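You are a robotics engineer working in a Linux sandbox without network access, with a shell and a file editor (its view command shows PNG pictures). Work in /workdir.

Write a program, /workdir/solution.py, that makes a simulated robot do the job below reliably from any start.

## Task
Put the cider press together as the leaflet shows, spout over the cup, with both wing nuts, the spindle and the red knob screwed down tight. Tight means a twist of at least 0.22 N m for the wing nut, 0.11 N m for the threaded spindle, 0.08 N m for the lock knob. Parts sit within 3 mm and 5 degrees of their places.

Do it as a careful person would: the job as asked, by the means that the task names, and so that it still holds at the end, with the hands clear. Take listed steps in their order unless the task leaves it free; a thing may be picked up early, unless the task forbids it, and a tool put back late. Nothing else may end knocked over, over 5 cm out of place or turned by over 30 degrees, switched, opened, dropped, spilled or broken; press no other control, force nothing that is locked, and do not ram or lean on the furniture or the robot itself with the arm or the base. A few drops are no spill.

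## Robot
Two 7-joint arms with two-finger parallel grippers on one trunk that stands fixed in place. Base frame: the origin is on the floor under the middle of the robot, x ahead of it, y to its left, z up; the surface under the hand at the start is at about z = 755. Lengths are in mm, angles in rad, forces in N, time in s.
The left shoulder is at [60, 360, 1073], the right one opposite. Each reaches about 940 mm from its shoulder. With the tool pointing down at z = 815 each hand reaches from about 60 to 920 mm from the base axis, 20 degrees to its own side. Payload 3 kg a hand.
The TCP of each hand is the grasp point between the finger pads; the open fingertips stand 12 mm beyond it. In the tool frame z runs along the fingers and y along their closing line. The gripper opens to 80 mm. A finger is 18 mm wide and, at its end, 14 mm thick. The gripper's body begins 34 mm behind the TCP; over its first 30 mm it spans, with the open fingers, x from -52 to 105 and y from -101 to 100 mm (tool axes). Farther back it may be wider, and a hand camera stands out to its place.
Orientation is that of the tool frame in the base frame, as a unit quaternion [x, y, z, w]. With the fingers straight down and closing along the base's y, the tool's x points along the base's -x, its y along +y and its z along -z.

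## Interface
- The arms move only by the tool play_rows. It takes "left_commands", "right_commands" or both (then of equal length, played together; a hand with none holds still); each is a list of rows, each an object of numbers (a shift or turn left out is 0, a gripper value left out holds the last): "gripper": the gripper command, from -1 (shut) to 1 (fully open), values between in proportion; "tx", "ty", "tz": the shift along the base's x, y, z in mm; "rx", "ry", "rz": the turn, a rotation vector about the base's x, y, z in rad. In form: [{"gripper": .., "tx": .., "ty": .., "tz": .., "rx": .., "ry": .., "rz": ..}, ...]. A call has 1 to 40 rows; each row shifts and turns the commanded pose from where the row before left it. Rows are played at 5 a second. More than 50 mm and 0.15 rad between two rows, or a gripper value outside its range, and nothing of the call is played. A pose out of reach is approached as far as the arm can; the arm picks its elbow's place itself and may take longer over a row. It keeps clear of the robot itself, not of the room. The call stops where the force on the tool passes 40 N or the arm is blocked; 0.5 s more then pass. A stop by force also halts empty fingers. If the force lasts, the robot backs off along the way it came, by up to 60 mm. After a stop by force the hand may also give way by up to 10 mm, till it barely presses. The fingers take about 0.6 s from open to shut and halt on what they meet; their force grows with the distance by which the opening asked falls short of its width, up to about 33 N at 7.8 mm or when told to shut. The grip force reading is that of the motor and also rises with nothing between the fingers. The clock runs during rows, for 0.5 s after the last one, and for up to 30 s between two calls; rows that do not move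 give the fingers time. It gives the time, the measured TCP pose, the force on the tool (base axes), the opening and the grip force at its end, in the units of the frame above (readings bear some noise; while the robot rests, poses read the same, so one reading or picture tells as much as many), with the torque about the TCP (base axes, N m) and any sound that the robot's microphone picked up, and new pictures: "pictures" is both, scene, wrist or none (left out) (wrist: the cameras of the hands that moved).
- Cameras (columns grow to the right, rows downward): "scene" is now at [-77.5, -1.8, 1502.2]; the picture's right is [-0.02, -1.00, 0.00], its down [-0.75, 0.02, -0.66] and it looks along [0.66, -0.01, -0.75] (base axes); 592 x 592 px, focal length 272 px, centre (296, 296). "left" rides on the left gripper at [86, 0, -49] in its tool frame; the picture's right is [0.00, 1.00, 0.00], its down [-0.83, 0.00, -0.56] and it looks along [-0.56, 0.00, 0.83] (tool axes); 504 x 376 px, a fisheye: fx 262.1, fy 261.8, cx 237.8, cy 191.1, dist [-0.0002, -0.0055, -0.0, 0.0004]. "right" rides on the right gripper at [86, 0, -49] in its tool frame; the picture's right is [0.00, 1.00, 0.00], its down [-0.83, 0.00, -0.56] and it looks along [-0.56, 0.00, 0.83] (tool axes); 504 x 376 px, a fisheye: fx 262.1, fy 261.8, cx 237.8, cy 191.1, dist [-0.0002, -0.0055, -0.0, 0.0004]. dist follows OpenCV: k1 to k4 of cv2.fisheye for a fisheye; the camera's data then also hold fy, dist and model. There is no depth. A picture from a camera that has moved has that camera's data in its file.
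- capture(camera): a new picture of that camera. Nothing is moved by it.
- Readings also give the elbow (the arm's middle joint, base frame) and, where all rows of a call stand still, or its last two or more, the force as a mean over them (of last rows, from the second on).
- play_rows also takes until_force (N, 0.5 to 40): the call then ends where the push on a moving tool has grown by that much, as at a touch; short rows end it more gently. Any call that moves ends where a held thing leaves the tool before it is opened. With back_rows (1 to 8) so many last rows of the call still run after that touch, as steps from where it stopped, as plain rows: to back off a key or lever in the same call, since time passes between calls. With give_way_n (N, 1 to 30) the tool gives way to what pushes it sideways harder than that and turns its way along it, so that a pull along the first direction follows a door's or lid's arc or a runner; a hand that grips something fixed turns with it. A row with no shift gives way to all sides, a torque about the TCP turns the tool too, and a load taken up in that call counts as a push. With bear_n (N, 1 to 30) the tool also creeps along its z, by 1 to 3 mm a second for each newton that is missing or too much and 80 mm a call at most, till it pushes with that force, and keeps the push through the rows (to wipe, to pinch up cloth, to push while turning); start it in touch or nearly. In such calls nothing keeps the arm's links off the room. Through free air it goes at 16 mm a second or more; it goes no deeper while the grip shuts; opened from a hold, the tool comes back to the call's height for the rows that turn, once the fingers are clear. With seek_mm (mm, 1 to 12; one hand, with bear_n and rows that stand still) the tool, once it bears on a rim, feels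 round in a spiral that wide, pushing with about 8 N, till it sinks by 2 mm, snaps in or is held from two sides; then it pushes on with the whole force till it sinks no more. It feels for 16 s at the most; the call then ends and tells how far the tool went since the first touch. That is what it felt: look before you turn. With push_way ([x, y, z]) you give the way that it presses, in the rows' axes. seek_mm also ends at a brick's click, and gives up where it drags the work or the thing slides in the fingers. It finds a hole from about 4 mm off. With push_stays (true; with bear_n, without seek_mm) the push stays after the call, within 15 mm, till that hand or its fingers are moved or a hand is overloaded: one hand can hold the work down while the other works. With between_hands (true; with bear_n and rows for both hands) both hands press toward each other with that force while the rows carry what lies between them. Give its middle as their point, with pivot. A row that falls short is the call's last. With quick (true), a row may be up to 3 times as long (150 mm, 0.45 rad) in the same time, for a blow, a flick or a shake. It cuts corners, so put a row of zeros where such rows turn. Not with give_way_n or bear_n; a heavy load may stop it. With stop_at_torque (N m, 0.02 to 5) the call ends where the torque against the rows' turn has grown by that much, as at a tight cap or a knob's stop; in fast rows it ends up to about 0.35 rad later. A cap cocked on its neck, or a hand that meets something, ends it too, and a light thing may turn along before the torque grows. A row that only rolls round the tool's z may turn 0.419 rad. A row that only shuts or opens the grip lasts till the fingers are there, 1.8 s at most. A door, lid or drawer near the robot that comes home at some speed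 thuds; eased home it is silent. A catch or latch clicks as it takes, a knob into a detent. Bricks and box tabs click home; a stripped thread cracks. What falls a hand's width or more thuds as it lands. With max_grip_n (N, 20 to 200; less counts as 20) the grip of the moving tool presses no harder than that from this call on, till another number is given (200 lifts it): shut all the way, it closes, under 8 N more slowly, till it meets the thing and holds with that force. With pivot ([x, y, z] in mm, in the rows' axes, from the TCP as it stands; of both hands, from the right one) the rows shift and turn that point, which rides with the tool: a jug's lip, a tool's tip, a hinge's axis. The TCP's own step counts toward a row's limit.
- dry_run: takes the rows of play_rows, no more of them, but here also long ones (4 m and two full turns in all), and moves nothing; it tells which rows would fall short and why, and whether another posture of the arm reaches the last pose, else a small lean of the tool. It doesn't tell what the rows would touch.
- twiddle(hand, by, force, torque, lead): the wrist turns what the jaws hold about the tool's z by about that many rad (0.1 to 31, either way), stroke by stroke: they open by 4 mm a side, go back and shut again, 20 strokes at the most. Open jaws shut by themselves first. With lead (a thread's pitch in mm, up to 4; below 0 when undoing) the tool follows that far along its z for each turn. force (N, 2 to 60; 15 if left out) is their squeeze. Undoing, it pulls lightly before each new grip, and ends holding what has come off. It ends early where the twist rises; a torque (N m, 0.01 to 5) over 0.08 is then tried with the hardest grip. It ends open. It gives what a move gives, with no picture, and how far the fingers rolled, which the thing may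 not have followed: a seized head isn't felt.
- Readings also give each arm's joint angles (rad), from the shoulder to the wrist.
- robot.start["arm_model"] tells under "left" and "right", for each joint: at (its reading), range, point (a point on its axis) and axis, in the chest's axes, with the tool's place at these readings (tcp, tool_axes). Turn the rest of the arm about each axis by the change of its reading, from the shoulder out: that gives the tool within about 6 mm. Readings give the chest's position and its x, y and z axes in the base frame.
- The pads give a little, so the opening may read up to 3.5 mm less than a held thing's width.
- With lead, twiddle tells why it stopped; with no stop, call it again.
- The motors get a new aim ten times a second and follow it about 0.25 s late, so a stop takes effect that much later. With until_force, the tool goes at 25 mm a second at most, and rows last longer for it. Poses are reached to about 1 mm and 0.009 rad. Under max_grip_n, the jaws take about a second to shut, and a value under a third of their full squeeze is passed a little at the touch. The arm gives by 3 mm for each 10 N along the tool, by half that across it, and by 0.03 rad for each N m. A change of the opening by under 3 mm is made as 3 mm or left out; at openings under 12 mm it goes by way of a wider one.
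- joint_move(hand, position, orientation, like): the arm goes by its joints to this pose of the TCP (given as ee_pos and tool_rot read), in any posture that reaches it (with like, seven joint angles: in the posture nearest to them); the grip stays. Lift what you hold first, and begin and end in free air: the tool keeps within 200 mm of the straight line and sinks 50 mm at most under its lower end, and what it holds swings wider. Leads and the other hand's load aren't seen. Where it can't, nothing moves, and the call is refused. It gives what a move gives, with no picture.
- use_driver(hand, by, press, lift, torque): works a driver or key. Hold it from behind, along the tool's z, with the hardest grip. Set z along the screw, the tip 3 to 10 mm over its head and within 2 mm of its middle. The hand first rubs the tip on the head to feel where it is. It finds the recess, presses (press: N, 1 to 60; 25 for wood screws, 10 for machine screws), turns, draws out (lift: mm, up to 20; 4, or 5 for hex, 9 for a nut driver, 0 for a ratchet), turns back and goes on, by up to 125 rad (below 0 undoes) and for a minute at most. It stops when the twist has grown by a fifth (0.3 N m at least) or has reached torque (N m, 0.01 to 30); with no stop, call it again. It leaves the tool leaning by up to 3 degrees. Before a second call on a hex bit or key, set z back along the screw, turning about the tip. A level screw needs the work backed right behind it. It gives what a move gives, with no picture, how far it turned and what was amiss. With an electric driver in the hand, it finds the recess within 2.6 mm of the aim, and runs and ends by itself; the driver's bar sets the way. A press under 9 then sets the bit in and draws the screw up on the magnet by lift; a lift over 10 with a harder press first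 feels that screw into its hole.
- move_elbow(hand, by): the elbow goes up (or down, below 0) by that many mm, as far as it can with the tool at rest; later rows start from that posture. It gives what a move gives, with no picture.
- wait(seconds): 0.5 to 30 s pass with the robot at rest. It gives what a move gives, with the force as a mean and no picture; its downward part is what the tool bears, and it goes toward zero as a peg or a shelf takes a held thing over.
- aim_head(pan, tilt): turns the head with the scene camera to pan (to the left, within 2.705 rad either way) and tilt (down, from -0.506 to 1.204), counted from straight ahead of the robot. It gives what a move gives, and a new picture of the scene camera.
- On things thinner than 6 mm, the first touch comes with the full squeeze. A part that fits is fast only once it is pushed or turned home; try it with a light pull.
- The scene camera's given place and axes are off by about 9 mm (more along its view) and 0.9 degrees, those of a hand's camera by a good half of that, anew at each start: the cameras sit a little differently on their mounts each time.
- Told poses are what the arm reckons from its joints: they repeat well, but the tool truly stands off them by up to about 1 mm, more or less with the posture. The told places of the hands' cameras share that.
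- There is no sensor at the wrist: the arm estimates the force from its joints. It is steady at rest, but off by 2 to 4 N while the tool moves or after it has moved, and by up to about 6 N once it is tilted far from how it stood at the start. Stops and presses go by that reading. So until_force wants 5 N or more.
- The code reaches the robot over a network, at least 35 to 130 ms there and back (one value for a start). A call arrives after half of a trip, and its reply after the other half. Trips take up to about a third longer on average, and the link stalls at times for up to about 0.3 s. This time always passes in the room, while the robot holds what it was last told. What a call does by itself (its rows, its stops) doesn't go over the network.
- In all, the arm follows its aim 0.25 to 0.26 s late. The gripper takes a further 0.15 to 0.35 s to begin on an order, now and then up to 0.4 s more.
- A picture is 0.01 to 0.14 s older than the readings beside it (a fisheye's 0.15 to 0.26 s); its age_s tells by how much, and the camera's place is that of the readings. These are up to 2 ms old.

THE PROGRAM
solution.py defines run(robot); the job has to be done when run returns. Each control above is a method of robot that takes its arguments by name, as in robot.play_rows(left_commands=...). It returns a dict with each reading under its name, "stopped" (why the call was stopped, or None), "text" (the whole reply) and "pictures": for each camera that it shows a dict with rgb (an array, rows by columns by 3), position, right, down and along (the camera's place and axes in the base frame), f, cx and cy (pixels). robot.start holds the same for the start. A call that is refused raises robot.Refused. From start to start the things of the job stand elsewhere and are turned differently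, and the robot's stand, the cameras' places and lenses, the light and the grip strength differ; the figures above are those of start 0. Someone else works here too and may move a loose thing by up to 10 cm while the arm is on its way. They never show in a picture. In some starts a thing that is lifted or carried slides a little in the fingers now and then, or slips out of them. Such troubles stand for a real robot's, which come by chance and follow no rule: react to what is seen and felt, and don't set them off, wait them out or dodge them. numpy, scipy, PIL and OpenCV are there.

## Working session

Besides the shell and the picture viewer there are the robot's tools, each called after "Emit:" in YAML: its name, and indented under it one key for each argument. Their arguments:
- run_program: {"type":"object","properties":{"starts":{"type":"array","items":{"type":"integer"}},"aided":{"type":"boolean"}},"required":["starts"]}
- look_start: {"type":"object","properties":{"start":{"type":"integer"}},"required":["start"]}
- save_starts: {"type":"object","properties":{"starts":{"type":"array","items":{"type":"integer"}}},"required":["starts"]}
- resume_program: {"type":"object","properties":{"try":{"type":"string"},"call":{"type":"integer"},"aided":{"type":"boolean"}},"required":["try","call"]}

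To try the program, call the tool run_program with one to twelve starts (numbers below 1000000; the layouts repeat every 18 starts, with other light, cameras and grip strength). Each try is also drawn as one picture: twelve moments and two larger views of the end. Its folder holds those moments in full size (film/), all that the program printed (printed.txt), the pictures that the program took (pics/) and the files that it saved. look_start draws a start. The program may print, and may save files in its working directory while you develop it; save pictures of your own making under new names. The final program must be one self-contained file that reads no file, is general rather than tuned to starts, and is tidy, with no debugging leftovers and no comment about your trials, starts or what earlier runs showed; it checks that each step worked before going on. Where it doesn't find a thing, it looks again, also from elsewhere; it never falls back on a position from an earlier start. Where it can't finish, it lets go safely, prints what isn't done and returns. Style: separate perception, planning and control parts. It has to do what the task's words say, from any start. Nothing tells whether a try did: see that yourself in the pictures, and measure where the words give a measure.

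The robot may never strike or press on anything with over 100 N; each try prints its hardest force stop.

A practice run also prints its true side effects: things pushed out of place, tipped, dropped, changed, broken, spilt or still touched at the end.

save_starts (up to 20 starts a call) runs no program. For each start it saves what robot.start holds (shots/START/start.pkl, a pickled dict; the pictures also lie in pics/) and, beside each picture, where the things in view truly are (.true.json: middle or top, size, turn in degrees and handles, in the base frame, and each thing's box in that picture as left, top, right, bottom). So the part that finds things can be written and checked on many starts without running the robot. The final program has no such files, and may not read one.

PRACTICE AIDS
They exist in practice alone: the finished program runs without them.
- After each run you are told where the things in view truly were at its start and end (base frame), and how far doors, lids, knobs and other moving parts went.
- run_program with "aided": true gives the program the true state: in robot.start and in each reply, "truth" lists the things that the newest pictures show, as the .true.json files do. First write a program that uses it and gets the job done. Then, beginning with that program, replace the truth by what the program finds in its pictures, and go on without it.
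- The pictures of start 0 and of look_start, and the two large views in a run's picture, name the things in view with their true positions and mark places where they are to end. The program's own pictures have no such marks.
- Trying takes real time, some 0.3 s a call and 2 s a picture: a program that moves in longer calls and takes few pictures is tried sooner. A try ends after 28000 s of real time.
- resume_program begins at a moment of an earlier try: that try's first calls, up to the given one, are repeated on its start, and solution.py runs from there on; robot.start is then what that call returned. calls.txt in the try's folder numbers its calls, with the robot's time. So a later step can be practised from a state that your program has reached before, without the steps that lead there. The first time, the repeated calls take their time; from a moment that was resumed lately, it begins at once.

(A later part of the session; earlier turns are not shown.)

```bash
cd /workdir && cat src/c3_search.py
```

```text
# ======================================================================================
# Perception: searching for a part by its colours and its outline
# ======================================================================================

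WORK_AREA = np.array([(x, y, -BOARD_THICK) for x in np.linspace(-190, 230, 9) for y in np.linspace(-520, 520, 21)])


def bodies_of(things, without=()):
    return [(shape_of(name), pose) for name, pose in things.items() if name not in ("board", *without)]


class View:
    """A picture as evidence for one part, given the poses of the other things that are known."""

    def __init__(self, picture, name, things):
        self.picture, self.shape, self.others = picture, shape_of(name), bodies_of(things, [name])
        cells = tint_cells(picture.tints - picture.mount.white)
        rivals = backdrop_likelihood(cells, ~self._mask([(things["board"], WORK_AREA)]))
        floor = np.full(cells.shape, -1.6)
        for material in TINTS:
            mask = self._mask([(pose, points) for shape, pose in self.others
                               for made_of, points in shape.pieces if made_of == material])
            rivals[mask] += LIKELIHOODS[material][cells[mask]]
            floor[mask] = -0.4
        free = picture.inside(np.indices(cells.shape)[::-1].transpose(1, 2, 0), 1)
        free &= ~self._mask([(pose, points) for shape, pose in picture.blockers for _, points in shape.pieces])
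        self.odds = [(np.clip(np.log(LIKELIHOODS[material][cells] / rivals + 1e-3), floor, 2.0) * free)
                     .astype(np.float32) for material in self.shape.palette]
        self.any_odds = np.max(self.odds, axis=0)

    def _mask(self, pieces):
        """The pixels within the hull of any of the (pose, points) pieces."""
        mask = np.zeros(self.picture.size[::-1], np.uint8)
        for pose, points in pieces:
            local = carry(inverse(self.picture.pose) @ pose, points)
            local = local[local[:, 2] > 0]
            if len(local) > 2:
                cv2.fillConvexPoly(mask, cv2.convexHull(np.rint(self.picture.image_of(local)).astype(np.int32)), 1)
        return mask > 0

    def colour_scores(self, rotations, middles, cell):
        """Log odds, in mm^2 of silhouette, for the shape's middle at each place (rows) in each attitude (columns)."""
        shape, picture = self.shape, self.picture
        anchor = middles.mean(0)
        chosen = np.random.default_rng(0).permutation(len(shape.points))[:int(3 * shape.area / cell ** 2)]
        points = (shape.points[chosen] - shape.middle) @ rotations.transpose(0, 2, 1) + anchor
        local = carry(inverse(picture.pose), points)
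        pitch = cell * picture.focal[0] / norm(anchor - picture.eye)
        spots = np.rint((picture.image_of(local) - picture.project(anchor)) / pitch).astype(int)
        half = min(abs(spots).max(), 30)
        spots = np.clip(spots, -half, half) + half
        far_first = np.argsort(-norm(local), axis=1)
        spots = np.take_along_axis(spots[..., 1] * (2 * half + 1) + spots[..., 0], far_first, 1)
        templates = np.full((len(rotations), (2 * half + 1) ** 2), -1)
        np.put_along_axis(templates, spots, shape.point_colours[chosen][far_first], 1)
        grid = (np.indices((2 * half + 1,) * 2)[::-1].reshape(2, -1).T - half) * pitch
        pixels = picture.project(middles)[:, None] + grid
        scores = 0
        for k, odds in enumerate(self.odds):
            patches = picture.sample(pixels, cv2.GaussianBlur(odds, (0, 0), 0.35 * pitch))
            scores = scores + patches @ (templates == k).T.astype(np.float32)
        return scores * cell ** 2

    def agreement(self, pose):
        """Mean colour odds of the visible surface, mean match of the visible edges, and the two amounts seen."""
        shape, picture = self.shape, self.picture
        chosen = np.random.default_rng(0).permutation(len(shape.points))[:900]
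        points = carry(pose, shape.points[chosen])
        normals = shape.normals[shape.point_faces[chosen]] @ pose[:3, :3].T
        facing = (normals * unit(picture.eye - points)).sum(1)
        keep = np.flatnonzero((facing > 0) & picture.inside(picture.project(points)))
        bodies = [(shape, pose), *picture.blockers, *self.others]
        keep = keep[~hidden(points[keep] + 0.15 * normals[keep], picture.eye, bodies)]
        edges = visible_edges(shape, pose, picture, bodies[1:])
        if len(keep) < 5 or len(edges.points) < 5:
            return np.zeros(4)
        odds = picture.sample(picture.project(points[keep])[None], np.dstack(self.odds)).reshape(len(keep), -1)
        colour = np.average(odds[np.arange(len(keep)), shape.point_colours[chosen[keep]]], weights=facing[keep])
        offset, clear = nearest_edges(picture, *edge_normals(picture, pose, edges), 3.0, self.any_odds, edges.rim)
        weights = np.where(edges.rim, 1.0, 0.6)
        met = np.average(clear * np.exp(-0.5 * (offset / 1.1) ** 2), weights=weights)
        spacing = 2.5 * norm(carry(pose, shape.middle) - picture.eye) / picture.focal[0]
        return np.array([colour, met, facing[keep].sum() / len(chosen) * 4, weights.sum() * spacing / shape.radius / 9])


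@dataclass
class Match:
    """A fitted pose with the evidence for it."""
    pose: np.ndarray
    colour: float
    edges: float
    seen: float
    score: float

    @property
    def sound(self):
        return self.seen > 0.25 and self.edges > 0.3 and self.colour > 0.2


def match_of(views, pose):
    colour, edges, area, length = np.array([view.agreement(pose) for view in views]).T
    return Match(pose, colour @ area / max(area.sum(), 1e-6), edges @ length / max(length.sum(), 1e-6), area.max(),
                 (colour @ area + 3 * (edges - 0.25) @ length) / len(views))


def attitudes(kind, most_tilt):
    """Rotations that cover the attitudes of a part up to a tilt, leaving out those that look the same."""
    step = np.clip(9 / SHAPES[kind].radius, 0.1 if most_tilt < 1 else 0.2, 0.36)
    period = PERIODS.get(kind, 0)
    spins = np.linspace(0, period, int(period / step) + 1, endpoint=False)
    angles = [(azimuth, tilt, spin - azimuth) for tilt in np.linspace(0, most_tilt, round(most_tilt / step) + 1)
              for azimuth in np.linspace(0, 2 * np.pi, int(2 * np.pi * np.sin(tilt) / step) + 1, endpoint=False)
              for spin in spins]
    return Rotation.from_euler("ZYZ", angles).as_matrix()


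def difference(kind, a, b):
    """How far apart two poses of a part are: the middles in mm, and the attitudes in rad."""
    middle = SHAPES[kind].middle
    angle = angle_between(a[:3, 2], b[:3, 2])
    if kind in PERIODS:
        angle = max(angle, abs(wrapped(yaw_of(inverse(a) @ aligning(b[:3, 2], a[:3, 2]) @ b), PERIODS[kind])))
    return norm(carry(a, middle) - carry(b, middle)), angle


def best_poses(kind, scores, rotations, middles, count):
    """The best few poses of a table of scores that differ in attitude."""
    rows, poses = scores.argmax(0), []
    tops = scores.max(0)
    for k in np.argsort(-tops)[:200]:
        pose = pose_of(rotations[k], middles[rows[k]]) @ shift(*-SHAPES[kind].middle)
        if len(poses) == count or (poses and tops[k] < 0.6 * tops.max()):
            break
        if all(difference(kind, pose, other)[1] > 0.55 for other in poses):
            poses.append(pose)
    return poses


def cell_of(shape):
    return float(np.clip(shape.radius / 11, 2.5, 9))


def likely_places(views, board, near, span, count):
    """Places where the views agree on a patch of the shape's colours, best first."""
    shape = views[0].shape
    size = np.sqrt(shape.area) / 4
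    shares = np.bincount(shape.point_colours) / len(shape.points)
    offsets = np.arange(-span[0], span[0] + 1, 6), np.arange(-span[1], span[1] + 1, 6)
    heights = np.r_[0:60:12, 60:160:25] - 4.0
    grid = np.stack(np.meshgrid(heights, *offsets, indexing="ij")[::-1], -1)[..., [1, 0, 2]]
    grid = carry(board, grid + carry(inverse(board), near) * (1, 1, 0))
    volume = 0
    for view in views:
        pixels = view.picture.project(grid).reshape(-1, grid.shape[2], 2)
        odds = np.log(np.tensordot(np.sqrt(shares), np.exp(view.odds), 1) / np.sqrt(shares).sum())
        volume = volume + view.picture.sample(pixels, odds).reshape(grid.shape[:3]) / len(views)
    volume = np.array([cv2.GaussianBlur(level, (0, 0), size / 10) - 0.6 * cv2.GaussianBlur(level, (0, 0), size / 3)
                       for level in volume])
    volume -= 0.004 * heights[:, None, None]
    places = []
    for _ in range(count):
        best = np.unravel_index(volume.argmax(), volume.shape)
        if volume[best] > 0:
            places.append(grid[best])
            volume[:, norm((grid[0] - grid[best])[..., :2]) < max(shape.radius, 30)] = -np.inf
    return places


def search_at(kind, views, place, table, most_tilt):
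    """Rough poses of a part whose middle is near a place, and the best one's colour score."""
    shape = SHAPES[kind]
    cell = cell_of(shape)
    rotations = attitudes(kind, most_tilt)
    across = np.arange(-6, 7) * cell
    heights = np.unique(np.maximum(place[2] + np.arange(-3, 5) * 1.5 * cell, table + 4))
    middles = np.array([(place[0] + x, place[1] + y, z) for x in across for y in across for z in heights])
    scores = sum(view.colour_scores(rotations, middles, cell) for view in views) / len(views) / (shape.area / 4)
    lowest = middles[:, 2:] + (rotations[:, 2] @ (shape.hull - shape.middle).T).min(1) - table
    scores -= 0.05 * np.maximum(-lowest - cell, 0) + 0.003 * np.maximum(lowest - 25, 0)
    return best_poses(kind, scores, rotations, middles, 5), scores.max()


def refine(views, poses, spread, basis=None):
    """The best match that a fit from one of the rough poses gives."""
    shape, pictures, others = views[0].shape, [view.picture for view in views], views[0].others
    wide = cell_of(shape) * 1.6 * max(p.focal[0] / norm(p.eye - carry(poses[0], shape.middle)) for p in pictures)
    matches = []
    for pose in poses:
        guess = Guess(shape, pose, spread, basis, odds={view.picture: view.any_odds for view in views})
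        fit([guess], pictures, np.geomspace(np.clip(wide, 4, 12), 2, 4), others, most=120)
        matches.append(match_of(views, guess.pose))
    return max(matches, key=lambda match: match.score)


def find_part(name, pictures, things, near, span, most_tilt):
    """The best match for a part within (x, y) spans of a place, or None."""
    kind, board = kind_of(name), things["board"]
    views = [View(picture, name, things) for picture in pictures]
    found = []
    for place in likely_places(views, board, near, span, 5):
        seeing = [view for view in views if view.picture.inside(view.picture.project(place), 15)]
        seeing = sorted(seeing, key=lambda view: norm(view.picture.eye - place))[:4]
        if seeing:
            found.append((*search_at(kind, seeing, place, board[2, 3] - BOARD_THICK, most_tilt), seeing))
    top = max([score for _, score, _ in found], default=0)
    spread = (6, 6, 6, 0.3, 0.3, 0.3) if most_tilt else (6, 6, 6, 0.02, 0.02, 0.3)
    matches = [refine(seeing, poses, spread) for poses, score, seeing in found if score > max(0.6 * top, 0)]
    return max((match for match in matches if match.sound), key=lambda match: match.score, default=None)


def track(name, pictures, things, spread, at=None):
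    """The match that a fit from a thing's known pose gives; `at` is the point of it that matters most."""
    views = [View(picture, name, things) for picture in pictures]
    return refine(views, [things[name]], spread, None if at is None else shift(*at))


def find_held(name, picture, things, expected):
    """The match for a part between the fingers, which may have slid or swung from its expected place in the tool."""
    kind, tool = kind_of(name), picture.tool
    view, shape = View(picture, name, things), shape_of(name)
    pads = tool @ shift(0, 0, 3)
    spread = (2, 0.5, 2, 0.15 if kind == "nut" else 0.02, 0.1, 0.03)
    match = refine([view], [tool @ expected], spread, pads)
    angles = np.arange(-12, 13) * 7.5 * DEG
    swung = np.array([pads @ turn(Y, angle) @ shift(0, 0, -3) @ expected for angle in angles])
    centres = swung[:, :3, :3] @ shape.middle + swung[:, :3, 3]
    cell = cell_of(shape)
    steps = np.arange(-1, 1.01, 0.1) * (14 + norm(centres[12] - pads[:3, 3]))
    middles = centres[12] + np.array([(x, 0, z) for x in steps for z in steps]) @ tool[:3, :3].T
    scores = view.colour_scores(swung[:, :3, :3], middles, cell) / (shape.area / 4)
    scores -= 0.002 * norm(middles[:, None] - centres) ** 2 + 0.1 * abs(angles)
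    rival = refine([view], best_poses(kind, scores, swung[:, :3, :3], middles, 3), (4, 0.5, 4, *spread[3:]), pads)
    return rival if rival.score > match.score + 0.25 else match


def calibrate(pictures, board):
    """Sets a hand camera's mount by its pictures of board, frame and fingers; gives the poses of the two."""
    mount = pictures[0].mount
    board = board_contrast(pictures, board[:3, 3], 60, 6, yaw_of(board) + np.arange(-4, 5) * DEG)[0]
    mount.white = board_tints(pictures, board)
    views = [View(picture, "frame", {"board": board}) for picture in pictures]
    place = carry(board, FRAME_ON_BOARD + SHAPES["frame"].middle)
    frame = search_at("frame", views, place, board[2, 3] - BOARD_THICK, 0)[0][0]
    frame[2, 3] = board[2, 3]
    level = (10, 10, 1, 0.001, 0.001, 0.1)
    guesses = [Guess(SHAPES["board"], board, level),
               Guess(SHAPES["frame"], frame, level, odds={view.picture: view.any_odds for view in views})]
    fit(guesses, pictures, (12, 9, 6, 4, 3, 2), mount=mount)
    fingers = [Guess(finger_shape(p.opening), p.tool, (0.3, 0.3, 0.3, 0.001, 0.001, 0.001), p.tool, p) for p in pictures]
    fit(guesses + fingers, pictures, (4, 3, 2, 1.5), mount=mount)
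    return guesses[0].pose, match_of(views, guesses[1].pose)
```

```bash
cd /workdir && cat src/d1_arm.py src/e1_hand.py
```

```text
# ======================================================================================
# Planning: the arms' kinematics, room to move, and paths
# ======================================================================================

class Arm:
    """Kinematics of one arm. All methods take any number of postures at once."""

    EASY = np.array([0.1, 0.0, 0.0, 1.9, 0.0, 1.3, -0.8])
    PULL = np.array([0.10, 0.05, 0.25, 0.0, 0.15, 0.03, 0.03])
    BALL_RADII = np.array([75, 70, 70, 72, 72, 70, 68, 68, 68, 58, 58, 55, 52], float)

    def __init__(self, start, side):
        model = start["arm_model"][side]
        chest = pose_of(Rotation.from_matrix(np.array(start["chest axes"]).T).as_matrix(), start["chest position"])
        self.at = np.array(model["at"])
        self.points = carry(chest, model["point"])
        self.axes = unit(np.array(model["axis"]) @ chest[:3, :3].T)
        self.tool_at = chest @ pose_of(Rotation.from_matrix(np.array(model["tool_axes"]).T).as_matrix(), model["tcp"])
        self.low, self.high = np.array(model["range"]).T + [[0.08], [-0.08]]
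        self.low[3], self.low[5] = 0.68, -0.25  # short of a straight elbow and of a folded wrist
        self.skews = np.array([np.cross(np.eye(3), a) for a in self.axes])
        self.shoulder = self.points[0]

    def links(self, q):
        """How each link has moved from where the model gives it."""
        change = (np.asarray(q) - self.at)[..., None, None]
        steps = np.zeros(change.shape[:-2] + (4, 4))
        steps[..., :3, :3] = np.eye(3) + np.sin(change) * self.skews + (1 - np.cos(change)) * (self.skews @ self.skews)
        steps[..., :3, 3] = self.points - np.einsum("...ij,...j->...i", steps[..., :3, :3], self.points)
        steps[..., 3, 3] = 1
        for k in range(1, 7):
            steps[..., k, :, :] = steps[..., k - 1, :, :] @ steps[..., k, :, :]
        return steps

    def joints(self, q):
        """A point on each joint's axis, the axes, and the tool's pose."""
        links = self.links(q)
        turned = links[..., :3, :3]
        return (np.einsum("...ij,...j->...i", turned, self.points) + links[..., :3, 3],
                np.einsum("...ij,...j->...i", turned, self.axes), links[..., 6, :, :] @ self.tool_at)

    def tool(self, q):
        return self.joints(q)[2]

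    def balls(self, q):
        """Middles of the balls that cover the arm from the shoulder to the wrist."""
        points, axes, tool = self.joints(q)
        shoulder, upper, elbow, wrist, last = (points[..., k, :] for k in (1, 2, 3, 5, 6))
        pin = axes[..., 5, :]
        along = unit(wrist - elbow)
        forearm = axes[..., 4, :] * np.sign((axes[..., 4, :] * along).sum(-1, keepdims=True))
        return np.stack([shoulder, (2 * shoulder + upper) / 3, (shoulder + 2 * upper) / 3, upper, elbow,
                         wrist - 330 * forearm, wrist - 230 * forearm, wrist - 115 * forearm, wrist,
                         wrist + 65 * pin, wrist - 65 * pin, last, last - 40 * tool[..., :3, 2]], -2)

    def strain(self, q):
        """How awkward a posture is: near a joint's limit or far from the easy one."""
        limits = np.exp((self.low - q) / 0.2) + np.exp((q - self.high) / 0.2)
        return (self.PULL * (q - self.EASY) ** 2 + limits).sum(-1)

    def solve(self, goals, seeds, ease=1.0, rounds=45):
        """Postures that reach the tool poses, from these seeds, and whether each does."""
        q = np.array(seeds, float)
        for k in range(rounds):
            points, axes, tool = self.joints(q)
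            miss = np.c_[(goals[:, :3, 3] - tool[:, :3, 3]) / 300,
                         Rotation.from_matrix(goals[:, :3, :3] @ tool[:, :3, :3].transpose(0, 2, 1)).as_rotvec()]
            slopes = np.concatenate([np.cross(axes, tool[:, None, :3, 3] - points) / 300, axes], -1)
            low, high = np.exp((self.low - q) / 0.2), np.exp((q - self.high) / 0.2)
            relax = -ease * (k < rounds - 6) * (2 * self.PULL * (q - self.EASY) + (high - low) / 0.2)
            give = 1 / (1 + 12 * (low + high))
            relax *= 0.6 * give
            weighed = slopes * give[..., None]
            lack = miss - np.einsum("nj,njk->nk", relax, slopes)
            pull = np.linalg.solve(slopes.transpose(0, 2, 1) @ weighed + 2e-4 * np.eye(6), lack[..., None])
            step = relax + (weighed @ pull)[..., 0]
            q = np.clip(q + step / np.maximum(1, abs(step).max(1, keepdims=True) / 0.4), self.low, self.high)
        return q, norm(miss) < 0.003

    def effort(self, first, last):
        """About how many seconds a move between postures takes."""
        way = norm(self.tool(first)[..., :3, 3] - self.tool(last)[..., :3, 3])
        return way / 200 + norm((last - first) * (1, 1, 1, 1, 1, 1, 0.6))

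    def postures(self, goals, now=None):
        """The easiest posture for each tool pose and its cost, which is infinite where it is out of reach."""
        goals = np.asarray(goals).reshape(-1, 4, 4)
        best, strains = np.tile(self.EASY, (len(goals), 1)), np.full(len(goals), np.inf)
        near = np.flatnonzero(norm(goals[:, :3, 3] - 207 * goals[:, :3, 2] - self.shoulder) < 805)
        if len(near):
            seeds = self.EASY + [(0, 0, 0, 0, bend, 0, roll) for bend, roll in
                                 ((0, -1.6), (0, 1.6), (1.3, -1.4), (1.3, 1.4), (-1.3, -1.4), (-1.3, 1.4))]
            q, reached = self.solve(np.repeat(goals[near], len(seeds), 0), np.tile(seeds, (len(near), 1)))
            strain = self.strain(q) + (0 if now is None else 0.4 * self.effort(now, q))
            strain = np.where(reached, strain, np.inf).reshape(len(near), -1)
            pick = strain.argmin(1)
            best[near], strains[near] = q.reshape(len(near), -1, 7)[np.arange(len(near)), pick], strain.min(1)
        return best, strains

    def follow(self, q, goal):
        """The posture that a straight move from q to the tool pose ends in, or None."""
        found, reached = self.solve(goal[None], [q], ease=0, rounds=15)
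        return found[0] if reached[0] and abs(found[0] - q).max() < 1.3 else None


def box_distances(points, boxes):
    """Distance of each point from each box; negative inside."""
    beyond = np.maximum(boxes[:, 0] - points[:, None], points[:, None] - boxes[:, 1])
    return norm(np.maximum(beyond, 0)) + np.minimum(beyond.max(-1), 0)


UNIT_OUTLINE = np.array([p for p in itertools.product(np.linspace(0, 1, 4), repeat=3)
                         if sum(v in (0, 1) for v in p) >= 2])


def box_outlines(boxes):
    """Points along the edges of each box."""
    return (boxes[:, None, 0] + UNIT_OUTLINE * (boxes[:, 1] - boxes[:, 0])[:, None]).reshape(-1, 3)


class Room:
    """What an arm has to keep clear of: table, board, the things on them, the leaflet and the robot itself."""

    FAR = 60.0
    LEAFLET = np.array([[(255, -20, -50), (600, 470, 90)], [(280, -20, -50), (600, 470, 180)],
                        [(305, -20, -50), (600, 470, 265)]], float)

    def __init__(self, arm, things, other_balls, unseen=0.0):
        """`unseen` is the height over the table up to which there may be things that are not listed."""
        self.arm, self.other_balls = arm, other_balls
        self.floor = things["board"][2, 3] - BOARD_THICK + unseen
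        self.from_board = inverse(things["board"])
        self.blocks = np.r_[[[(*-BOARD_HALF, -50), (*BOARD_HALF, 0)]], self.LEAFLET]
        clouds = [carry(pose, shape_of(name).cloud) for name, pose in things.items() if name != "board"]
        self.cloud = np.concatenate(clouds + [[(0, 0, 0)]])
        self.tree = cKDTree(self.cloud)
        self.own_balls = np.array([[*(arm.shoulder - drop * Z), 95] for drop in (0, 100, 200, 290)])

    def floor_gap(self, points):
        """Distance of each point from the table, the board, and the space behind it where the leaflet stands."""
        return np.minimum(points[:, 2] - self.floor, box_distances(carry(self.from_board, points), self.blocks).min(1))

    def hand_gaps(self, tool, opening):
        """Room round the fingers and round the rest of the hand."""
        boxes = hand_boxes(opening)
        gaps = np.minimum(self.floor_gap(carry(tool, box_outlines(boxes))).reshape(len(boxes), -1).min(1), self.FAR)
        local = carry(inverse(tool), self.cloud)
        local = local[((local > (-85, -135, -230)) & (local < (140, 135, 45))).all(1)]
        if len(local):
            gaps = np.minimum(gaps, box_distances(local, boxes).min(0))
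        balls = np.r_[self.other_balls, self.own_balls]
        others = box_distances(carry(inverse(tool), balls[:, :3]), boxes).min(1) - balls[:, 3]
        return gaps[:4].min(), min(gaps[4:].min(), others.min())

    def arm_gap(self, q):
        balls, radii = self.arm.balls(q)[3:], self.arm.BALL_RADII[3:]
        gaps = np.minimum(self.floor_gap(balls), self.tree.query(balls, distance_upper_bound=150)[0])
        others = (norm(balls[:, None] - self.other_balls[:, :3]) - self.other_balls[:, 3]).min(1)
        return (np.minimum(gaps, others) - radii).min()

    def load_gap(self, shape, pose):
        points = carry(pose, shape.cloud[::3])
        return min(self.floor_gap(points).min(), self.tree.query(points, distance_upper_bound=40)[0].min())

    def gap(self, q, opening, load=None):
        """The least room round the arm, its hand and the (shape, pose in the hand) that it carries."""
        tool = self.arm.tool(q)
        gap = min(*self.hand_gaps(tool, opening), self.arm_gap(q))
        return min(gap, self.load_gap(load[0], tool @ load[1])) if load else gap


def plan_path(room, first, last, opening, load=None, clearance=22.0):
    """Postures to pass on the way from one to another, with straight joint moves between them; or None."""
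    arm = room.arm
    ends = np.array([first, last])
    end_tools, end_gaps = arm.tool(ends), np.array([room.gap(q, opening, load) for q in ends])

    def clear(a, b):
        count = int(abs(b - a).max() / 0.04 + norm(arm.tool(a)[:3, 3] - arm.tool(b)[:3, 3]) / 25) + 2
        steps = a + np.random.default_rng(0).permutation(np.linspace(0, 1, count + 1))[:, None] * (b - a)
        places = arm.tool(steps)[:, :3, 3]
        if places[:, 2].min() < arm.tool(np.array([a, b]))[:, 2, 3].min() - 40:
            return False
        away = norm(places[:, None] - end_tools[:, :3, 3])
        needed = np.minimum((end_gaps - 1.5 + 0.12 * away).min(1), clearance)
        return all(room.gap(q, opening, load) >= need for q, need in zip(steps, needed))

    if clear(first, last):
        return [last]
    nodes = np.r_[ends, detours(room, ends)]
    costs = arm.effort(nodes[:, None], nodes) + 1.0
    costs[0, 1] = np.inf
    checked = set()
    for _ in range(120):
        before = dijkstra(costs, indices=0, return_predecessors=True)[1]
        if before[1] < 0:
            return None
        chain = [1]
        while chain[0]:
            chain.insert(0, before[chain[0]])
        for a, b in zip(chain, chain[1:]):
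            if (a, b) not in checked and not clear(nodes[a], nodes[b]):
                costs[a, b] = np.inf
                if b > 1 and room.gap(nodes[b], opening, load) < end_gaps.min():
                    costs[:, b] = np.inf
                break
            checked.add((a, b))
        else:
            return list(nodes[chain[1:]])
    return None


def detours(room, ends):
    """Postures above and behind the two ends of a path and its middle."""
    arm = room.arm
    seeds, goals = [], []
    for q in (*ends, ends.mean(0)):
        tool = arm.tool(q)
        inward = unit((arm.shoulder - tool[:3, 3]) * (1, 1, 0))
        heights = room.floor + np.array([110, 200, 290, 360, 440])
        for rise in heights[heights > tool[2, 3] + 25][:4] - tool[2, 3]:
            goals += [moved(tool, rise * Z + back * inward) for back in (0, 90)]
        goals.append(moved(tool, -100 * tool[:3, 2]))
        seeds += [q] * (len(goals) - len(seeds))
    found, reached = arm.solve(np.array(goals), seeds, ease=0, rounds=15)
    upright = [np.r_[q[0], -0.3, 0, 1.9, 0, 1.6, q[6]] for q in ends]
    return np.r_[found[reached], upright]


DOWN = pose_of(np.diag([-1.0, 1.0, -1.0]))


def plan_view(room, posture, target, distance, opening, earlier=(), bodies=(), load=None):
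    """A posture whose camera looks at the target points from another side than the earlier eyes did; or None."""
    middle = target.mean(0)
    tools = []
    for azimuth, lean, stretch in itertools.product(np.arange(12) * 30 * DEG, (-22 * DEG, 0), (1, 1.3)):
        tool = turn(Z, azimuth) @ turn(Y, -lean) @ DOWN
        camera = tool @ CAMERA_ON_TOOL
        tools.append((moved(tool, middle - stretch * distance * camera[:3, 2] - camera[:3, 3]), stretch))
    tools, stretches = map(np.array, zip(*tools))
    postures, strains = room.arm.postures(tools, posture)
    eyes = (tools @ CAMERA_ON_TOOL)[:, :3, 3]
    costs = strains + 5 * (stretches - 1)
    for eye in earlier:
        apart = np.arccos(np.clip(unit(eyes - middle) @ unit(eye - middle), -1, 1))
        costs += 12 * np.maximum(1 - apart / (38 * DEG), 0)
    options = [k for k in np.argsort(costs) if np.isfinite(costs[k])]
    options = list(itertools.islice((k for k in options if room.gap(postures[k], opening, load) > 20), 10))
    options.sort(key=lambda k: costs[k] + 15 * hidden(target, eyes[k], bodies).mean())
    return postures[options[0]] if options else None


# ======================================================================================
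# Control: one hand's moves, grip and camera
# ======================================================================================

class Setback(Exception):
    """A step did not work out; it may be tried again."""


class Link:
    """The robot and its newest readings."""

    def __init__(self, robot):
        self.robot, self.readings = robot, dict(robot.start)

    def call(self, control, **arguments):
        try:
            reply = getattr(self.robot, control)(**arguments)
        except self.robot.Refused as refusal:
            raise Setback(f"{control} was refused: {refusal}") from None
        self.readings.update(reply)
        return reply


class Hand:
    """One arm with its gripper and camera. Its poses agree with the places that its camera is told to have."""

    def __init__(self, link, side):
        self.link, self.side = link, side
        self.arm = Arm(link.robot.start, side)
        self.mount = Mount()
        self.offset = np.zeros(3)
        self.pictured = None
        self.note_camera(Picture(link.robot.start["pictures"][side], self.mount), 1.0)

    def reading(self, what):
        return np.array(self.link.readings[f"{self.side}_{what}"], float)

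    @property
    def pose(self):
        if self.pictured is not None:
            return self.pictured
        return pose_of(Rotation.from_quat(self.reading("tool_rot")).as_matrix(), self.reading("ee_pos") + self.offset)

    @property
    def posture(self):
        return self.reading("joint angles")

    @property
    def opening(self):
        return float(self.reading("opening"))

    @property
    def force(self):
        return self.reading("wrist_force")

    def balls(self):
        """Balls (middle, radius) that cover the arm and the hand."""
        hand = carry(self.pose, [(0, -60, -70), (0, 60, -70), (50, 0, -50), (0, 0, -30)])
        return np.r_[np.c_[self.arm.balls(self.posture), self.arm.BALL_RADII], np.c_[hand, np.full(4, 75.0)]]

    def note_camera(self, picture, weight):
        self.pictured = picture.tool
        self.offset += weight * (self.pictured[:3, 3] - self.reading("ee_pos") - self.offset)

    def act(self, control, **arguments):
        self.pictured = None
        return self.link.call(control, **arguments)

    def rows(self, steps, opening=None, **options):
        """Plays rows of (shift, rotation vector); gives the reason if they were stopped."""
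        rows = [dict(zip(("tx", "ty", "tz", "rx", "ry", "rz"), map(float, step))) for step in steps]
        if opening is not None:
            rows[0]["gripper"] = float(np.clip(2 * opening / WIDE_OPEN - 1, -1, 1))
        for k in range(0, len(rows), 40):
            stopped = self.act("play_rows", **{f"{self.side}_commands": rows[k:k + 40]}, **options)["stopped"]
            if stopped:
                return stopped
        return None

    def line(self, goal, speed=200.0, **options):
        """Moves straight to a pose; gives the reason if it was stopped."""
        step = np.r_[goal[:3, 3] - self.pose[:3, 3], rotation_between(self.pose, goal)]
        count = int(max(norm(step[:3]) / (speed / 5), norm(step[3:]) / 0.13)) + 1
        return self.rows([step / count] * count, **options)

    def slide(self, by, speed=200.0, **options):
        return self.line(moved(self.pose, by), speed, **options)

    def swing(self, posture, goal=None):
        """Moves by the joints to a posture, whose exact tool pose may be given."""
        goal = self.arm.tool(posture) if goal is None else goal
        return self.act("joint_move", hand=self.side, position=(goal[:3, 3] - self.offset).tolist(),
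                        orientation=Rotation.from_matrix(goal[:3, :3]).as_quat().tolist(),
                        like=posture.tolist())["stopped"]

    def grip(self, opening, **options):
        return self.rows([np.zeros(6)], opening, **options)

    def rest(self, seconds=0.5):
        self.link.call("wait", seconds=seconds)

    def look(self):
        self.rest()
        picture = Picture(self.link.call("capture", camera=self.side)["pictures"][self.side], self.mount, self.opening)
        self.note_camera(picture, 0.3)
        return picture
```

```bash
cd /workdir && cat dev/build.sh dev/exp.py dev/s1.py dev/lib.py dev/t7.py dev/par.sh; ls runs | tail -30; df -h /workdir | tail -1
```

```text
#!/bin/sh
cd /workdir; cat src/*.py "$@" > solution.py; python3 -m py_compile solution.py


# ---------------- dev helpers
import pickle, time, os
np.set_printoptions(precision=2,suppress=True,linewidth=200)
_call=Link.call
_N=[0,0]
def _logged(self,control,**a):
    r=_call(self,control,**a)
    _N[1]+=1
    if control=='capture':
        h=a['camera']; R=self.readings
        pickle.dump(dict(tag=TAG[0],hand=h,pic=r['pictures'][h],truth=r.get('truth'),read={k:v for k,v in R.items() if k not in('pictures','truth','arm_model','text')}),open(f'snap_{_N[0]:03d}.pkl','wb')); _N[0]+=1
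    if VERBOSE[0] and control not in('capture','wait') or r.get('stopped'):
        skip=('_ee_pos','_tool_rot','_wrist','_opening','_finger','_joint angles','_elbow','chest','head pan','time_s','joints allow')
        extra=[l for l in r['text'].split('\n') if not any(s in l.split(':')[0] for s in skip)]
        h=a.get('hand') or ('left' if 'left_commands' in a else 'right'); R=self.readings
        print(f"  #{_N[1]} {R['time_s']} {control} {h[0]} {R[h+'_ee_pos']} F{R[h+'_wrist_force']} T{R[h+'_wrist_torque']} o{R[h+'_opening']} g{R[h+'_finger_force']}",*extra)
    return r
Link.call=_logged
TAG=['']; VERBOSE=[False]
def truth(link,*names):
    r=link.call('wait',seconds=.5)
    for t in link.readings.get('truth') or []:
        if any(n in t['name'] for n in names): print('   TRUE',t['name'],t['centre'],t['yaw'],t['tilt'])
class Lab:
    "start 11 with known poses"
    def __init__(s,robot,mounts=True):
        if 'arm_model' not in robot.start or not robot.start.get('pictures',{}).get('left'):
            now=dict(robot.start); s0=pickle.load(open('/workdir/shots/11/start.pkl','rb'))
            class P:
                start=s0; Refused=robot.Refused
                def __getattr__(s,k): return getattr(robot,k)
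            s.link=Link(P()); s.H={h:Hand(s.link,h) for h in('left','right')}; s.link.call('wait',seconds=.5)
            for h in s.H.values(): h.pictured=None
        else: s.link=Link(robot); s.H={h:Hand(s.link,h) for h in('left','right')}
        for h,e in pickle.load(open('/workdir/tmp/mount007.pkl','rb')).items(): s.H[h].mount.error=e
        names=['board','frame','beam','wheel','cup','strainer','pan','cage','disc','nut 1','nut 2','knob','spindle']
        s.T=dict(zip(names,pickle.load(open('/workdir/tmp/tune.pkl','rb'))[1])); s.T['board']=shift(615,-20.5,767); s.T['stands']=s.T['board']
        s.T['frame']=moved(s.T['frame'],(0,0,-1))
    def room(s,h,without=()):
        o=s.H['left' if h.side=='right' else 'right']; a=o.arm
        b=np.r_[np.c_[a.balls(o.posture),a.BALL_RADII],[[*carry(o.pose,(0,y,-60)),80] for y in(-60,60)]]
        return Room({k:v for k,v in s.T.items() if k not in without},755,b)
    def go(s,h,goal,without=(),load=None):
        q,st=h.arm.postures(goal); assert np.isfinite(st[0]),'reach'
        room=s.room(h,without)
        path=plan_path(h.arm,room,h.posture,q[0],h.opening,load); assert path,'path'
        for k,p in enumerate(path):
            h.swing(p,goal if k==len(path)-1 else None)
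        print('go',len(path),'strain %.2f gap %.0f'%(st[0],room.gap(h.arm,q[0],h.opening,load)),'dq',h.posture-q[0],'err',h.pose[:3,3]-goal[:3,3],rotation_between(goal,h.pose)*1000)
    def see(s,h,name,spread=(2,2,.5,.003,.003,.05)):
        TAG[0]=name; p=h.look(); g=Guess(shape_of(name),s.T[name],spread)
        fit([g],[p],others=[(shape_of(k),v) for k,v in s.T.items() if k not in(name,'board')]); print('see',name,g.pose[:3,3],np.round([yaw_of(g.pose)/DEG,tilt_of(g.pose)/DEG],2)); s.T[name]=g.pose; return p
    def held(s,h,name,rel,spread=(2,.3,2,.02,.1,.02)):
        TAG[0]='held '+name; p=h.look(); g=Guess(shape_of(name),h.pose@rel,spread,h.pose); fit([g],[p])
        new=inverse(h.pose)@g.pose; d=untwist(new@inverse(rel)); print('held',name,d[:3],d[3:]/DEG); return new
def run(robot):
    t0=time.time()
    link=Link(robot); H={h:Hand(link,h) for h in('left','right')}
    p=Picture(robot.start['pictures']['scene'],Mount())
    B,s=board_contrast([p],(650,0,767),450,15,np.arange(-40,41,8)*DEG)
    B,s=board_contrast([p],B[:3,3],20,5,yaw_of(B)+np.arange(-5,6,1)*DEG)
    things={'board':B}
    def room(h,unseen): return Room(h.arm,things,H['left' if h.side=='right' else 'right'].balls(),unseen)
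    def go(h,q,unseen):
        path=plan_path(room(h,unseen),h.posture,q,h.opening)
        if path is None: print('no path'); return False
        try:
            for w in path: h.swing(w)
        except Setback as e: print(e,h.posture,w); return False
        return True
    def park(h,unseen):
        s=1 if h.side=='left' else -1
        go(h,h.arm.postures(shift(380,520*s,1130)@DOWN,h.posture)[0][0],unseen)
    truth={}
    for side,s in(('right',-1),('left',1)):
        h=H[side]; eyes=[]
        if side=='right': park(H['left'],245)
        for y in (200,200,200,0):
            q=plan_view(room(h,245),h.posture,carry(B,[(-20,s*y,0)]),370,80,eyes if y else eyes[-1:])
            if q is None: print('no view'); continue
            if go(h,q,245):
                TAG[0]='survey'; eyes.append(h.look().eye)
                for t in link.readings.get('truth') or []: truth[(t['name'],round(t['centre'][1]/15))]=t
        if side=='right': park(h,245)
    F=[t for t in truth.values() if 'frame' in t['name']][0]
    things['frame']=shift(F['centre'][0]+32.5,F['centre'][1],767)
    for t in truth.values():
        if 'cage' in t['name']: things['cage']=shift(*t['centre'][:2],t['foot_top_z'][0])
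    for side,s in(('left',1),('right',-1)):
        h=H[side]
        for t in sorted(truth.values(),key=lambda t:t['centre'][1]):
            if not any(n in t['name'] for n in('strainer','disc','nut','spindle','knob')) or (t['centre'][1]-B[1,3])*s<0: continue
            eyes=[]
            for k in range(2):
                q=plan_view(room(h,70),h.posture,np.array([t['centre']]),190,80,eyes,[(SHAPES['frame'],things['frame'])])
                if q is None: print('no view',t['name']); continue
                if go(h,q,70): TAG[0]=t['name']; eyes.append(h.look().eye)
        if side=='left': park(h,70)
    print('real',time.time()-t0,'sim',link.readings['time_s'],'cpu',time.process_time(),time.strftime('%X'))
import glob,pickle,sys,time,json,os
for _f in sorted(glob.glob('/workdir/src/*.py')):
    exec(compile(open(_f).read(),_f,'exec'))
np.set_printoptions(precision=2,suppress=True,linewidth=200)
def snaps(run):
    return [pickle.load(open(f,'rb')) for f in sorted(glob.glob(glob.glob(f'/workdir/runs/{run}*')[0]+'/snap_*.pkl'))]
def ortho(pic,plane,w,h,s,grid=10):
    "plane: pose; image x = plane x, image up = plane y"
    xs=(np.arange(int(w*s))+.5)/s-w/2; ys=h/2-(np.arange(int(h*s))+.5)/s
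    P=np.stack(list(np.meshgrid(xs,ys))+[np.zeros((len(ys),len(xs)))],-1)
    uv=pic.project(carry(plane,P)).astype(np.float32)
    im=cv2.remap(pic.rgb,uv[...,0],uv[...,1],cv2.INTER_CUBIC)[...,::-1].copy()
    im=(255*(im/255.)**.75).astype(np.uint8)
    if grid:
        for x in np.arange(-(w//2//grid)*grid,w/2,grid):
            for y in np.arange(-(h//2//grid)*grid,h/2,grid):
                cv2.circle(im,(int((x+w/2)*s),int((h/2-y)*s)),1 if (x or y) else 3,(255,255,0),-1)
    return im
def overlay(pic,bodies,sc=3,crop=None,pad=12,size=None,spacing=2.5):
    uvs=[]
    for i,(sh,T) in enumerate(bodies):
        p=visible_edges(sh,T,pic,pic.blockers+[b for j,b in enumerate(bodies) if j!=i],spacing=spacing,most=1500).points
        uvs.append(pic.project(carry(T,p)))
    uv=np.concatenate(uvs) if uvs else np.zeros((0,2))
    x0,y0,x1,y1=0,0,*pic.size
    if crop is not None and len(uvs[crop]):
        x0,y0=np.maximum(uvs[crop].min(0)-pad,0).astype(int); x1,y1=np.minimum(uvs[crop].max(0)+pad,pic.size).astype(int)
    if size: sc=size/max(x1-x0,y1-y0)
    im=cv2.resize(pic.rgb[y0:y1,x0:x1,::-1],None,fx=sc,fy=sc,interpolation=cv2.INTER_CUBIC)
    im=(255*(im/255.)**.75).astype(np.uint8)
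    for u in uv:
        q=((u-(x0,y0)+.5)*sc-.5)
        cv2.circle(im,(int(round(q[0])),int(round(q[1]))),1 if sc>2.2 else 0,(0,255,0),-1)
    return im[::-1,::-1].copy() if pic.bend is not None else im
def sheet(ims,cols,name='a.png',labels=None):
    H=max(i.shape[0] for i in ims);W=max(i.shape[1] for i in ims)
    ims=[cv2.copyMakeBorder(i,0,H-i.shape[0],0,W-i.shape[1],0) for i in ims]
    for k,i in enumerate(ims):
        if labels: cv2.putText(i,str(labels[k]),(3,14),0,0.5,(0,255,255),1)
    while len(ims)%cols: ims.append(np.zeros_like(ims[0]))
    cv2.imwrite('/workdir/tmp/'+name,np.vstack([np.hstack(ims[i:i+cols]) for i in range(0,len(ims),cols)]))
FRAMES=[(418,-20),(668,-120),(768,-20),(718,30),(718,-120),(768,30),(718,-120),(668,-20),(668,-70),(768,-20),(768,80),(618,-20),(718,30),(718,30),(668,-70),(668,-20),(718,-20),(618,80)]
def dataset(n):
    d=[x for x in glob.glob(f'/workdir/runs/02[23]_start{n}')][0]
    S=[pickle.load(open(f,'rb')) for f in sorted(glob.glob(d+'/snap_*.pkl'))]
    M={'left':Mount(),'right':Mount()}; P=[]; tr={}
    for s in S:
        p=Picture(s['pic'],M[s['hand']]); p.side=s['hand']; p.tag=s['tag']; p.tool=p.told@inverse(CAMERA_ON_TOOL); p.opening=s['read'][s['hand']+'_opening']
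        p.blockers=[(hand_shape(p.opening),p.tool)]; P.append(p)
        for t in s['truth'] or []: tr[(t['name'],tuple(t['centre']))]=t
    return M,P,list(tr.values())
RUNS=[0,1,2,4,5,6,7,8,10,12,13,14,15,16,17]
def loaded(n):
    cal=pickle.load(open('/workdir/tmp/cal.pkl','rb')); M,P,tr=dataset(n)
    for side in M: M[side].error=cal[n,side][0]
    return M,P,tr,pickle.load(open('/workdir/tmp/poses.pkl','rb'))[n]
import sys; sys.path.insert(0,'/workdir/dev')
from lib import *
for n in map(int,sys.argv[1:]) if len(sys.argv)>1 else RUNS:
    M,P,tr,T=loaded(n); t0=time.time(); S=[p for p in P if p.tag=='survey']; line=[]
    for side in M:
        M[side].error=np.eye(4); B,m=calibrate([p for p in S if p.side==side],moved(T['board'],(25,-30,0))); line.append(f"{np.round(m.pose[:3,3]-(FRAMES[n][0]+32.5,FRAMES[n][1],767),1)} {m.edges:.2f}")
    known={'board':B,'frame':m.pose,'stands':B}
    for name in ['pan','beam','cage','wheel','cup','disc','strainer','knob','spindle','nut 1','nut 2']:
        k=kind_of(name); t=time.time()
        m=find_part(name,S,known,B[:3,3],(240,500),0 if k in('pan','beam','wheel') else np.pi)
        if m is None: line.append(f'{name} NONE'); continue
        known[name]=m.pose
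        d=min((difference(k,m.pose,T[a]) for a in T if kind_of(a)==k),default=(-1,-1))
        if d[0]>4 or d[1]>.27 or m.edges<.45: line.append(f"{k} {m.colour:.1f}/{m.edges:.2f} {d[0]:.0f}mm {d[1]/DEG:.0f}d")
    pickle.dump((known,{s:(M[s].error,M[s].white) for s in M}),open(f'/workdir/tmp/known{n}.pkl','wb'))
    print(n,'|'.join(line),'%.0fs'%(time.time()-t0),flush=True)
export OMP_NUM_THREADS=1 OPENBLAS_NUM_THREADS=1; cd /workdir; (python3 dev/$1 0 1 2 4 5 6 7 8 > tmp/o1 2>&1 &  python3 dev/$1 10 12 13 14 15 16 17 > tmp/o2 2>&1; wait); cat tmp/o1 tmp/o2
007_start11
008_start11
009_start11
010_start11
011_start11
012_start11
013_start11
014_start11
015_start11
016_start11
017_start11
018_start11
019_start11
020_start11
021_start11
022_start0
022_start10
022_start14
023_start1
023_start12
023_start13
023_start15
023_start16
023_start17
023_start2
023_start4
023_start5
023_start6
023_start7
023_start8
/dev/vda        252G  2.1G   80G   3% /
```

View /workdir/start0/pics/000_scene.png

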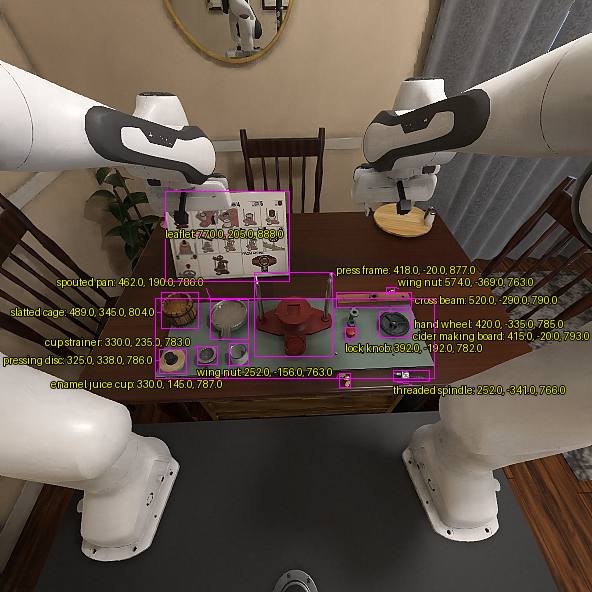

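```bash
cd /workdir && ls runs/021_start11 runs/021_start11/film | head -60; python3 - <<'E'
import json,glob
f=sorted(glob.glob('shots/11/**/*.true.json',recursive=True))
print(f)
d=json.load(open(f[-1]))
for t in (d if isinstance(d,list) else d['things']): print(json.dumps(t)[:260])
E
cat dev/x7.py dev/x5.py dev/x4.py | cut -c1-260
```

```text
runs/021_start11:
calls.txt
film
film.png
pics
printed.txt
snap_000.pkl
snap_001.pkl
snap_002.pkl
snap_003.pkl
snap_004.pkl
snap_005.pkl
snap_006.pkl
snap_007.pkl
snap_008.pkl
snap_009.pkl
snap_010.pkl
snap_011.pkl
snap_012.pkl
snap_013.pkl
snap_014.pkl
snap_015.pkl
snap_016.pkl
snap_017.pkl
snap_018.pkl
snap_019.pkl
snap_020.pkl
snap_021.pkl
snap_022.pkl
solution.py

runs/021_start11/film:
00_0s.png
01_11s.png
02_28s.png
03_39s.png
04_56s.png
05_68s.png
06_85s.png
07_99s.png
08_117s.png
09_131s.png
10_153s.png
11_167s.png
['shots/11/pics/000_left.true.json', 'shots/11/pics/000_right.true.json', 'shots/11/pics/000_scene.true.json']
{"name": "enamel juice cup", "centre": [530.0, 145.0, 787.0], "size": [50.0, 50.0, 40.0], "yaw": -90.0, "tilt": 0, "foot_top_z": [767.0, 807.0], "box": [261, 250, 276, 268]}
{"name": "cup strainer", "centre": [456.0, 232.0, 768.0], "size": [56.0, 56.0, 26.0], "yaw": 171.0, "tilt": 0, "foot_top_z": [755.0, 781.0], "box": [232, 269, 249, 283]}
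{"name": "spouted pan", "centre": [662.0, 190.0, 786.0], "size": [120.0, 148.0, 26.0], "yaw": -90.0, "tilt": 0, "foot_top_z": [773.0, 799.0], "box": [246, 217, 278, 248]}
{"name": "slatted cage", "centre": [699.0, 358.0, 804.0], "size": [92.0, 92.0, 75.0], "yaw": 153.0, "tilt": 0, "foot_top_z": [767.0, 842.0], "box": [206, 204, 234, 235]}
{"name": "pressing disc", "centre": [473.0, 368.0, 785.0], "size": [74.0, 74.0, 38.0], "yaw": 31.0, "tilt": 20, "foot_top_z": [750.0, 820.0], "box": [193, 258, 214, 279]}
{"name": "cross beam", "centre": [720.0, -290.0, 790.0], "size": [244.0, 36.0, 30.0], "yaw": -90.0, "tilt": 0, "foot_top_z": [775.0, 805.0], "box": [355, 223, 422, 238]}
{"name": "hand wheel", "centre": [620.0, -335.0, 785.0], "size": [96.0, 96.0, 12.0], "yaw": -90.0, "tilt": 0, "foot_top_z": [779.0, 791.0], "box": [389, 240, 416, 260]}
{"name": "wing nut", "centre": [453.0, -199.0, 763.0], "size": [41.0, 17.0, 21.0], "yaw": -133.0, "tilt": 90, "foot_top_z": [755.0, 772.0], "box": [360, 284, 371, 293]}
{"name": "wing nut", "centre": [438.0, -262.0, 763.0], "size": [41.0, 17.0, 21.0], "yaw": 154.0, "tilt": 90, "foot_top_z": [755.0, 772.0], "box": [381, 287, 390, 297]}
{"name": "threaded spindle", "centre": [580.0, -187.0, 778.0], "size": [26.0, 26.0, 100.0], "yaw": 101.0, "tilt": 83, "foot_top_z": [756.0, 800.0], "box": [353, 248, 371, 265]}
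{"name": "lock knob", "centre": [484.0, -143.0, 782.0], "size": [30.0, 30.0, 30.0], "yaw": -1.0, "tilt": 0, "foot_top_z": [767.0, 797.0], "box": [346, 271, 356, 281]}
{"name": "press frame", "centre": [618.0, -20.0, 877.0], "size": [244.0, 180.0, 221.0], "yaw": -90.0, "tilt": 0, "foot_top_z": [767.0, 988.0], "box": [284, 188, 354, 266]}
{"name": "cider making board", "centre": [615.0, -20.0, 793.0], "size": [800.0, 270.0, 76.0], "yaw": -90.0, "tilt": 0, "foot_top_z": [755.0, 831.0], "box": [206, 219, 432, 287]}
def tr(L,n):
    L.link.call('wait',seconds=.5)
    return [(t['centre'],t['yaw'],t['tilt']) for t in L.link.readings['truth'] if n in t['name']]
def pick(L,R,name,grasp,opening,spread=(3,3,.5,.01,.01,.05),lift=60):
    T=L.T
    R.grip(opening)
    g=T[name]@grasp
    L.go(R,moved(g,-80*g[:3,2])); L.see(R,name,spread); g=T[name]@grasp; print('gaps',L.room(R,[name]).hand_gaps(g,opening))
    VERBOSE[0]=True
    R.line(moved(g,-25*g[:3,2])); R.line(g,until_force=10); R.grip(0); rel=inverse(R.pose)@T[name]; print(tr(L,name))
    R.slide((0,0,lift),100); print(tr(L,name)); rel=L.held(R,name,rel,(2,1,2,.1,.1,.1)); del T[name]; VERBOSE[0]=False
    return rel
def place(L,R,name,rel,seat,opening,above=40,near=15):
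    goal=seat@inverse(rel)
    L.go(R,moved(goal,(0,0,above)),load=(shape_of(name),rel))
    rel=L.held(R,name,rel,(1,1,1,.05,.05,.05)); goal=seat@inverse(rel); VERBOSE[0]=True
    R.line(moved(goal,(0,0,near)),100); R.look(); print('err',goal[:3,3]-R.pose[:3,3],tr(L,name))
    R.line(moved(goal,(0,0,-6)),until_force=6); print('left',goal[:3,3]-R.pose[:3,3],tr(L,name))
    if opening: R.grip(opening); R.slide((0,0,50),100); R.look(); print(tr(L,name))
    L.T[name]=seat; VERBOSE[0]=False
def roll(R,a,dz=0,**o):
    n=int(abs(a)/.4)+1
    return R.rows([(0,0,dz/n,0,0,-a/n)]*n,**o)
def side(L,tag,*n):
    TAG[0]=tag; L.H['left'].look(); truth(L.link,*n)
def run(robot):
    L=Lab(robot); R=L.H['right']; Lf=L.H['left']; T=L.T; T['beam']=T['frame']@SEATS['beam']; T['nut 2']=T['frame']@SEATS['nut 1']
    name='spindle'; del T[name]
    rel=pose_of(Rotation.from_matrix([[-.02,-.13,.99],[-1,.06,-.01],[-.06,-.99,-.13]]).as_matrix(),(-68.24,.26,9.98))
    S=T['frame']@shift(-.7,0,219.5)
    def goal_for(rel,yaw):
        P=tool_pose((0,0,0),heading(yaw),np.cross(heading(yaw),Z)); 
        P=aligning((P@rel)[:3,2],Z)@P
        return moved(P,S[:3,3]-(P@rel)[:3,3])
    goal=goal_for(rel,-.3)
    VERBOSE[0]=False
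    L.go(R,moved(goal,(0,0,30)),load=(SHAPES[name],rel))
    cam=pose_of(tool_pose((0,0,0),unit(np.array([-.3,-1,-.25])),np.array([1,0,0]))[:3,:3]@turn(Z,np.pi/2)[:3,:3],carry(S,(80,250,85)))
    for c in (cam,cam@turn(Z,np.pi)):
        try: L.go(Lf,c@inverse(CAMERA_ON_TOOL)); break
        except (AssertionError,Setback) as e: print(e)
    VERBOSE[0]=True
    rel=L.held(R,name,rel,(1,.3,1,.03,.05,.05)); print(rel)
    goal=goal_for(rel,-.3)
    R.line(moved(goal,(0,0,5)),100); R.look(); print('err',goal[:3,3]-R.pose[:3,3]); side(L,'above','spindle','beam')
    R.line(moved(goal,(0,0,-70)),until_force=6); L.held(R,name,rel); print('left',goal[:3,3]-R.pose[:3,3]); side(L,'down','spindle')
    R.grip(45); side(L,'open','spindle'); R.slide(-50*R.pose[:3,2]+10*Z); R.look(); side(L,'away','spindle')
def nutyaw(L):
    L.link.call('wait',seconds=.5)
    return [(t['centre'],t['yaw']) for t in L.link.readings['truth'] if (t['name']=='wing nut' and t['centre'][2]>900) or 'frame' in t['name']]
def run(robot):
    L=Lab(robot); R=L.H['right']; Lf=L.H['left']; T=L.T
    R.slide((0,0,30)); R.look(); p=R.pose[:3,3]
    R.line(tool_pose(p,-Z,heading(165*DEG)),opening=30); R.line(tool_pose((p[0],p[1],995),-Z,heading(165*DEG))); R.grip(0)
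    print(R.opening,R.reading('wrist_torque'),nutyaw(L),R.posture)
    for k in range(4):
        R.rows([(0,0,0,0,0,6*DEG)]); print('back',R.reading('wrist_torque'),nutyaw(L),R.reading('wrist_torque'),yaw_of(R.pose)/DEG)
    for k in range(30):
        r=R.act('play_rows',right_commands=[dict(rz=-5*DEG)]); print(k,R.reading('wrist_torque'),nutyaw(L),R.reading('wrist_torque'),'%.1f'%(yaw_of(R.pose)/DEG),R.opening,R.reading('finger_force'),[(x,r[x]) for x in r if not x.startswith(('left','right','chest
    R.grip(60); R.slide((0,0,30)); R.look(); print(nutyaw(L))
```

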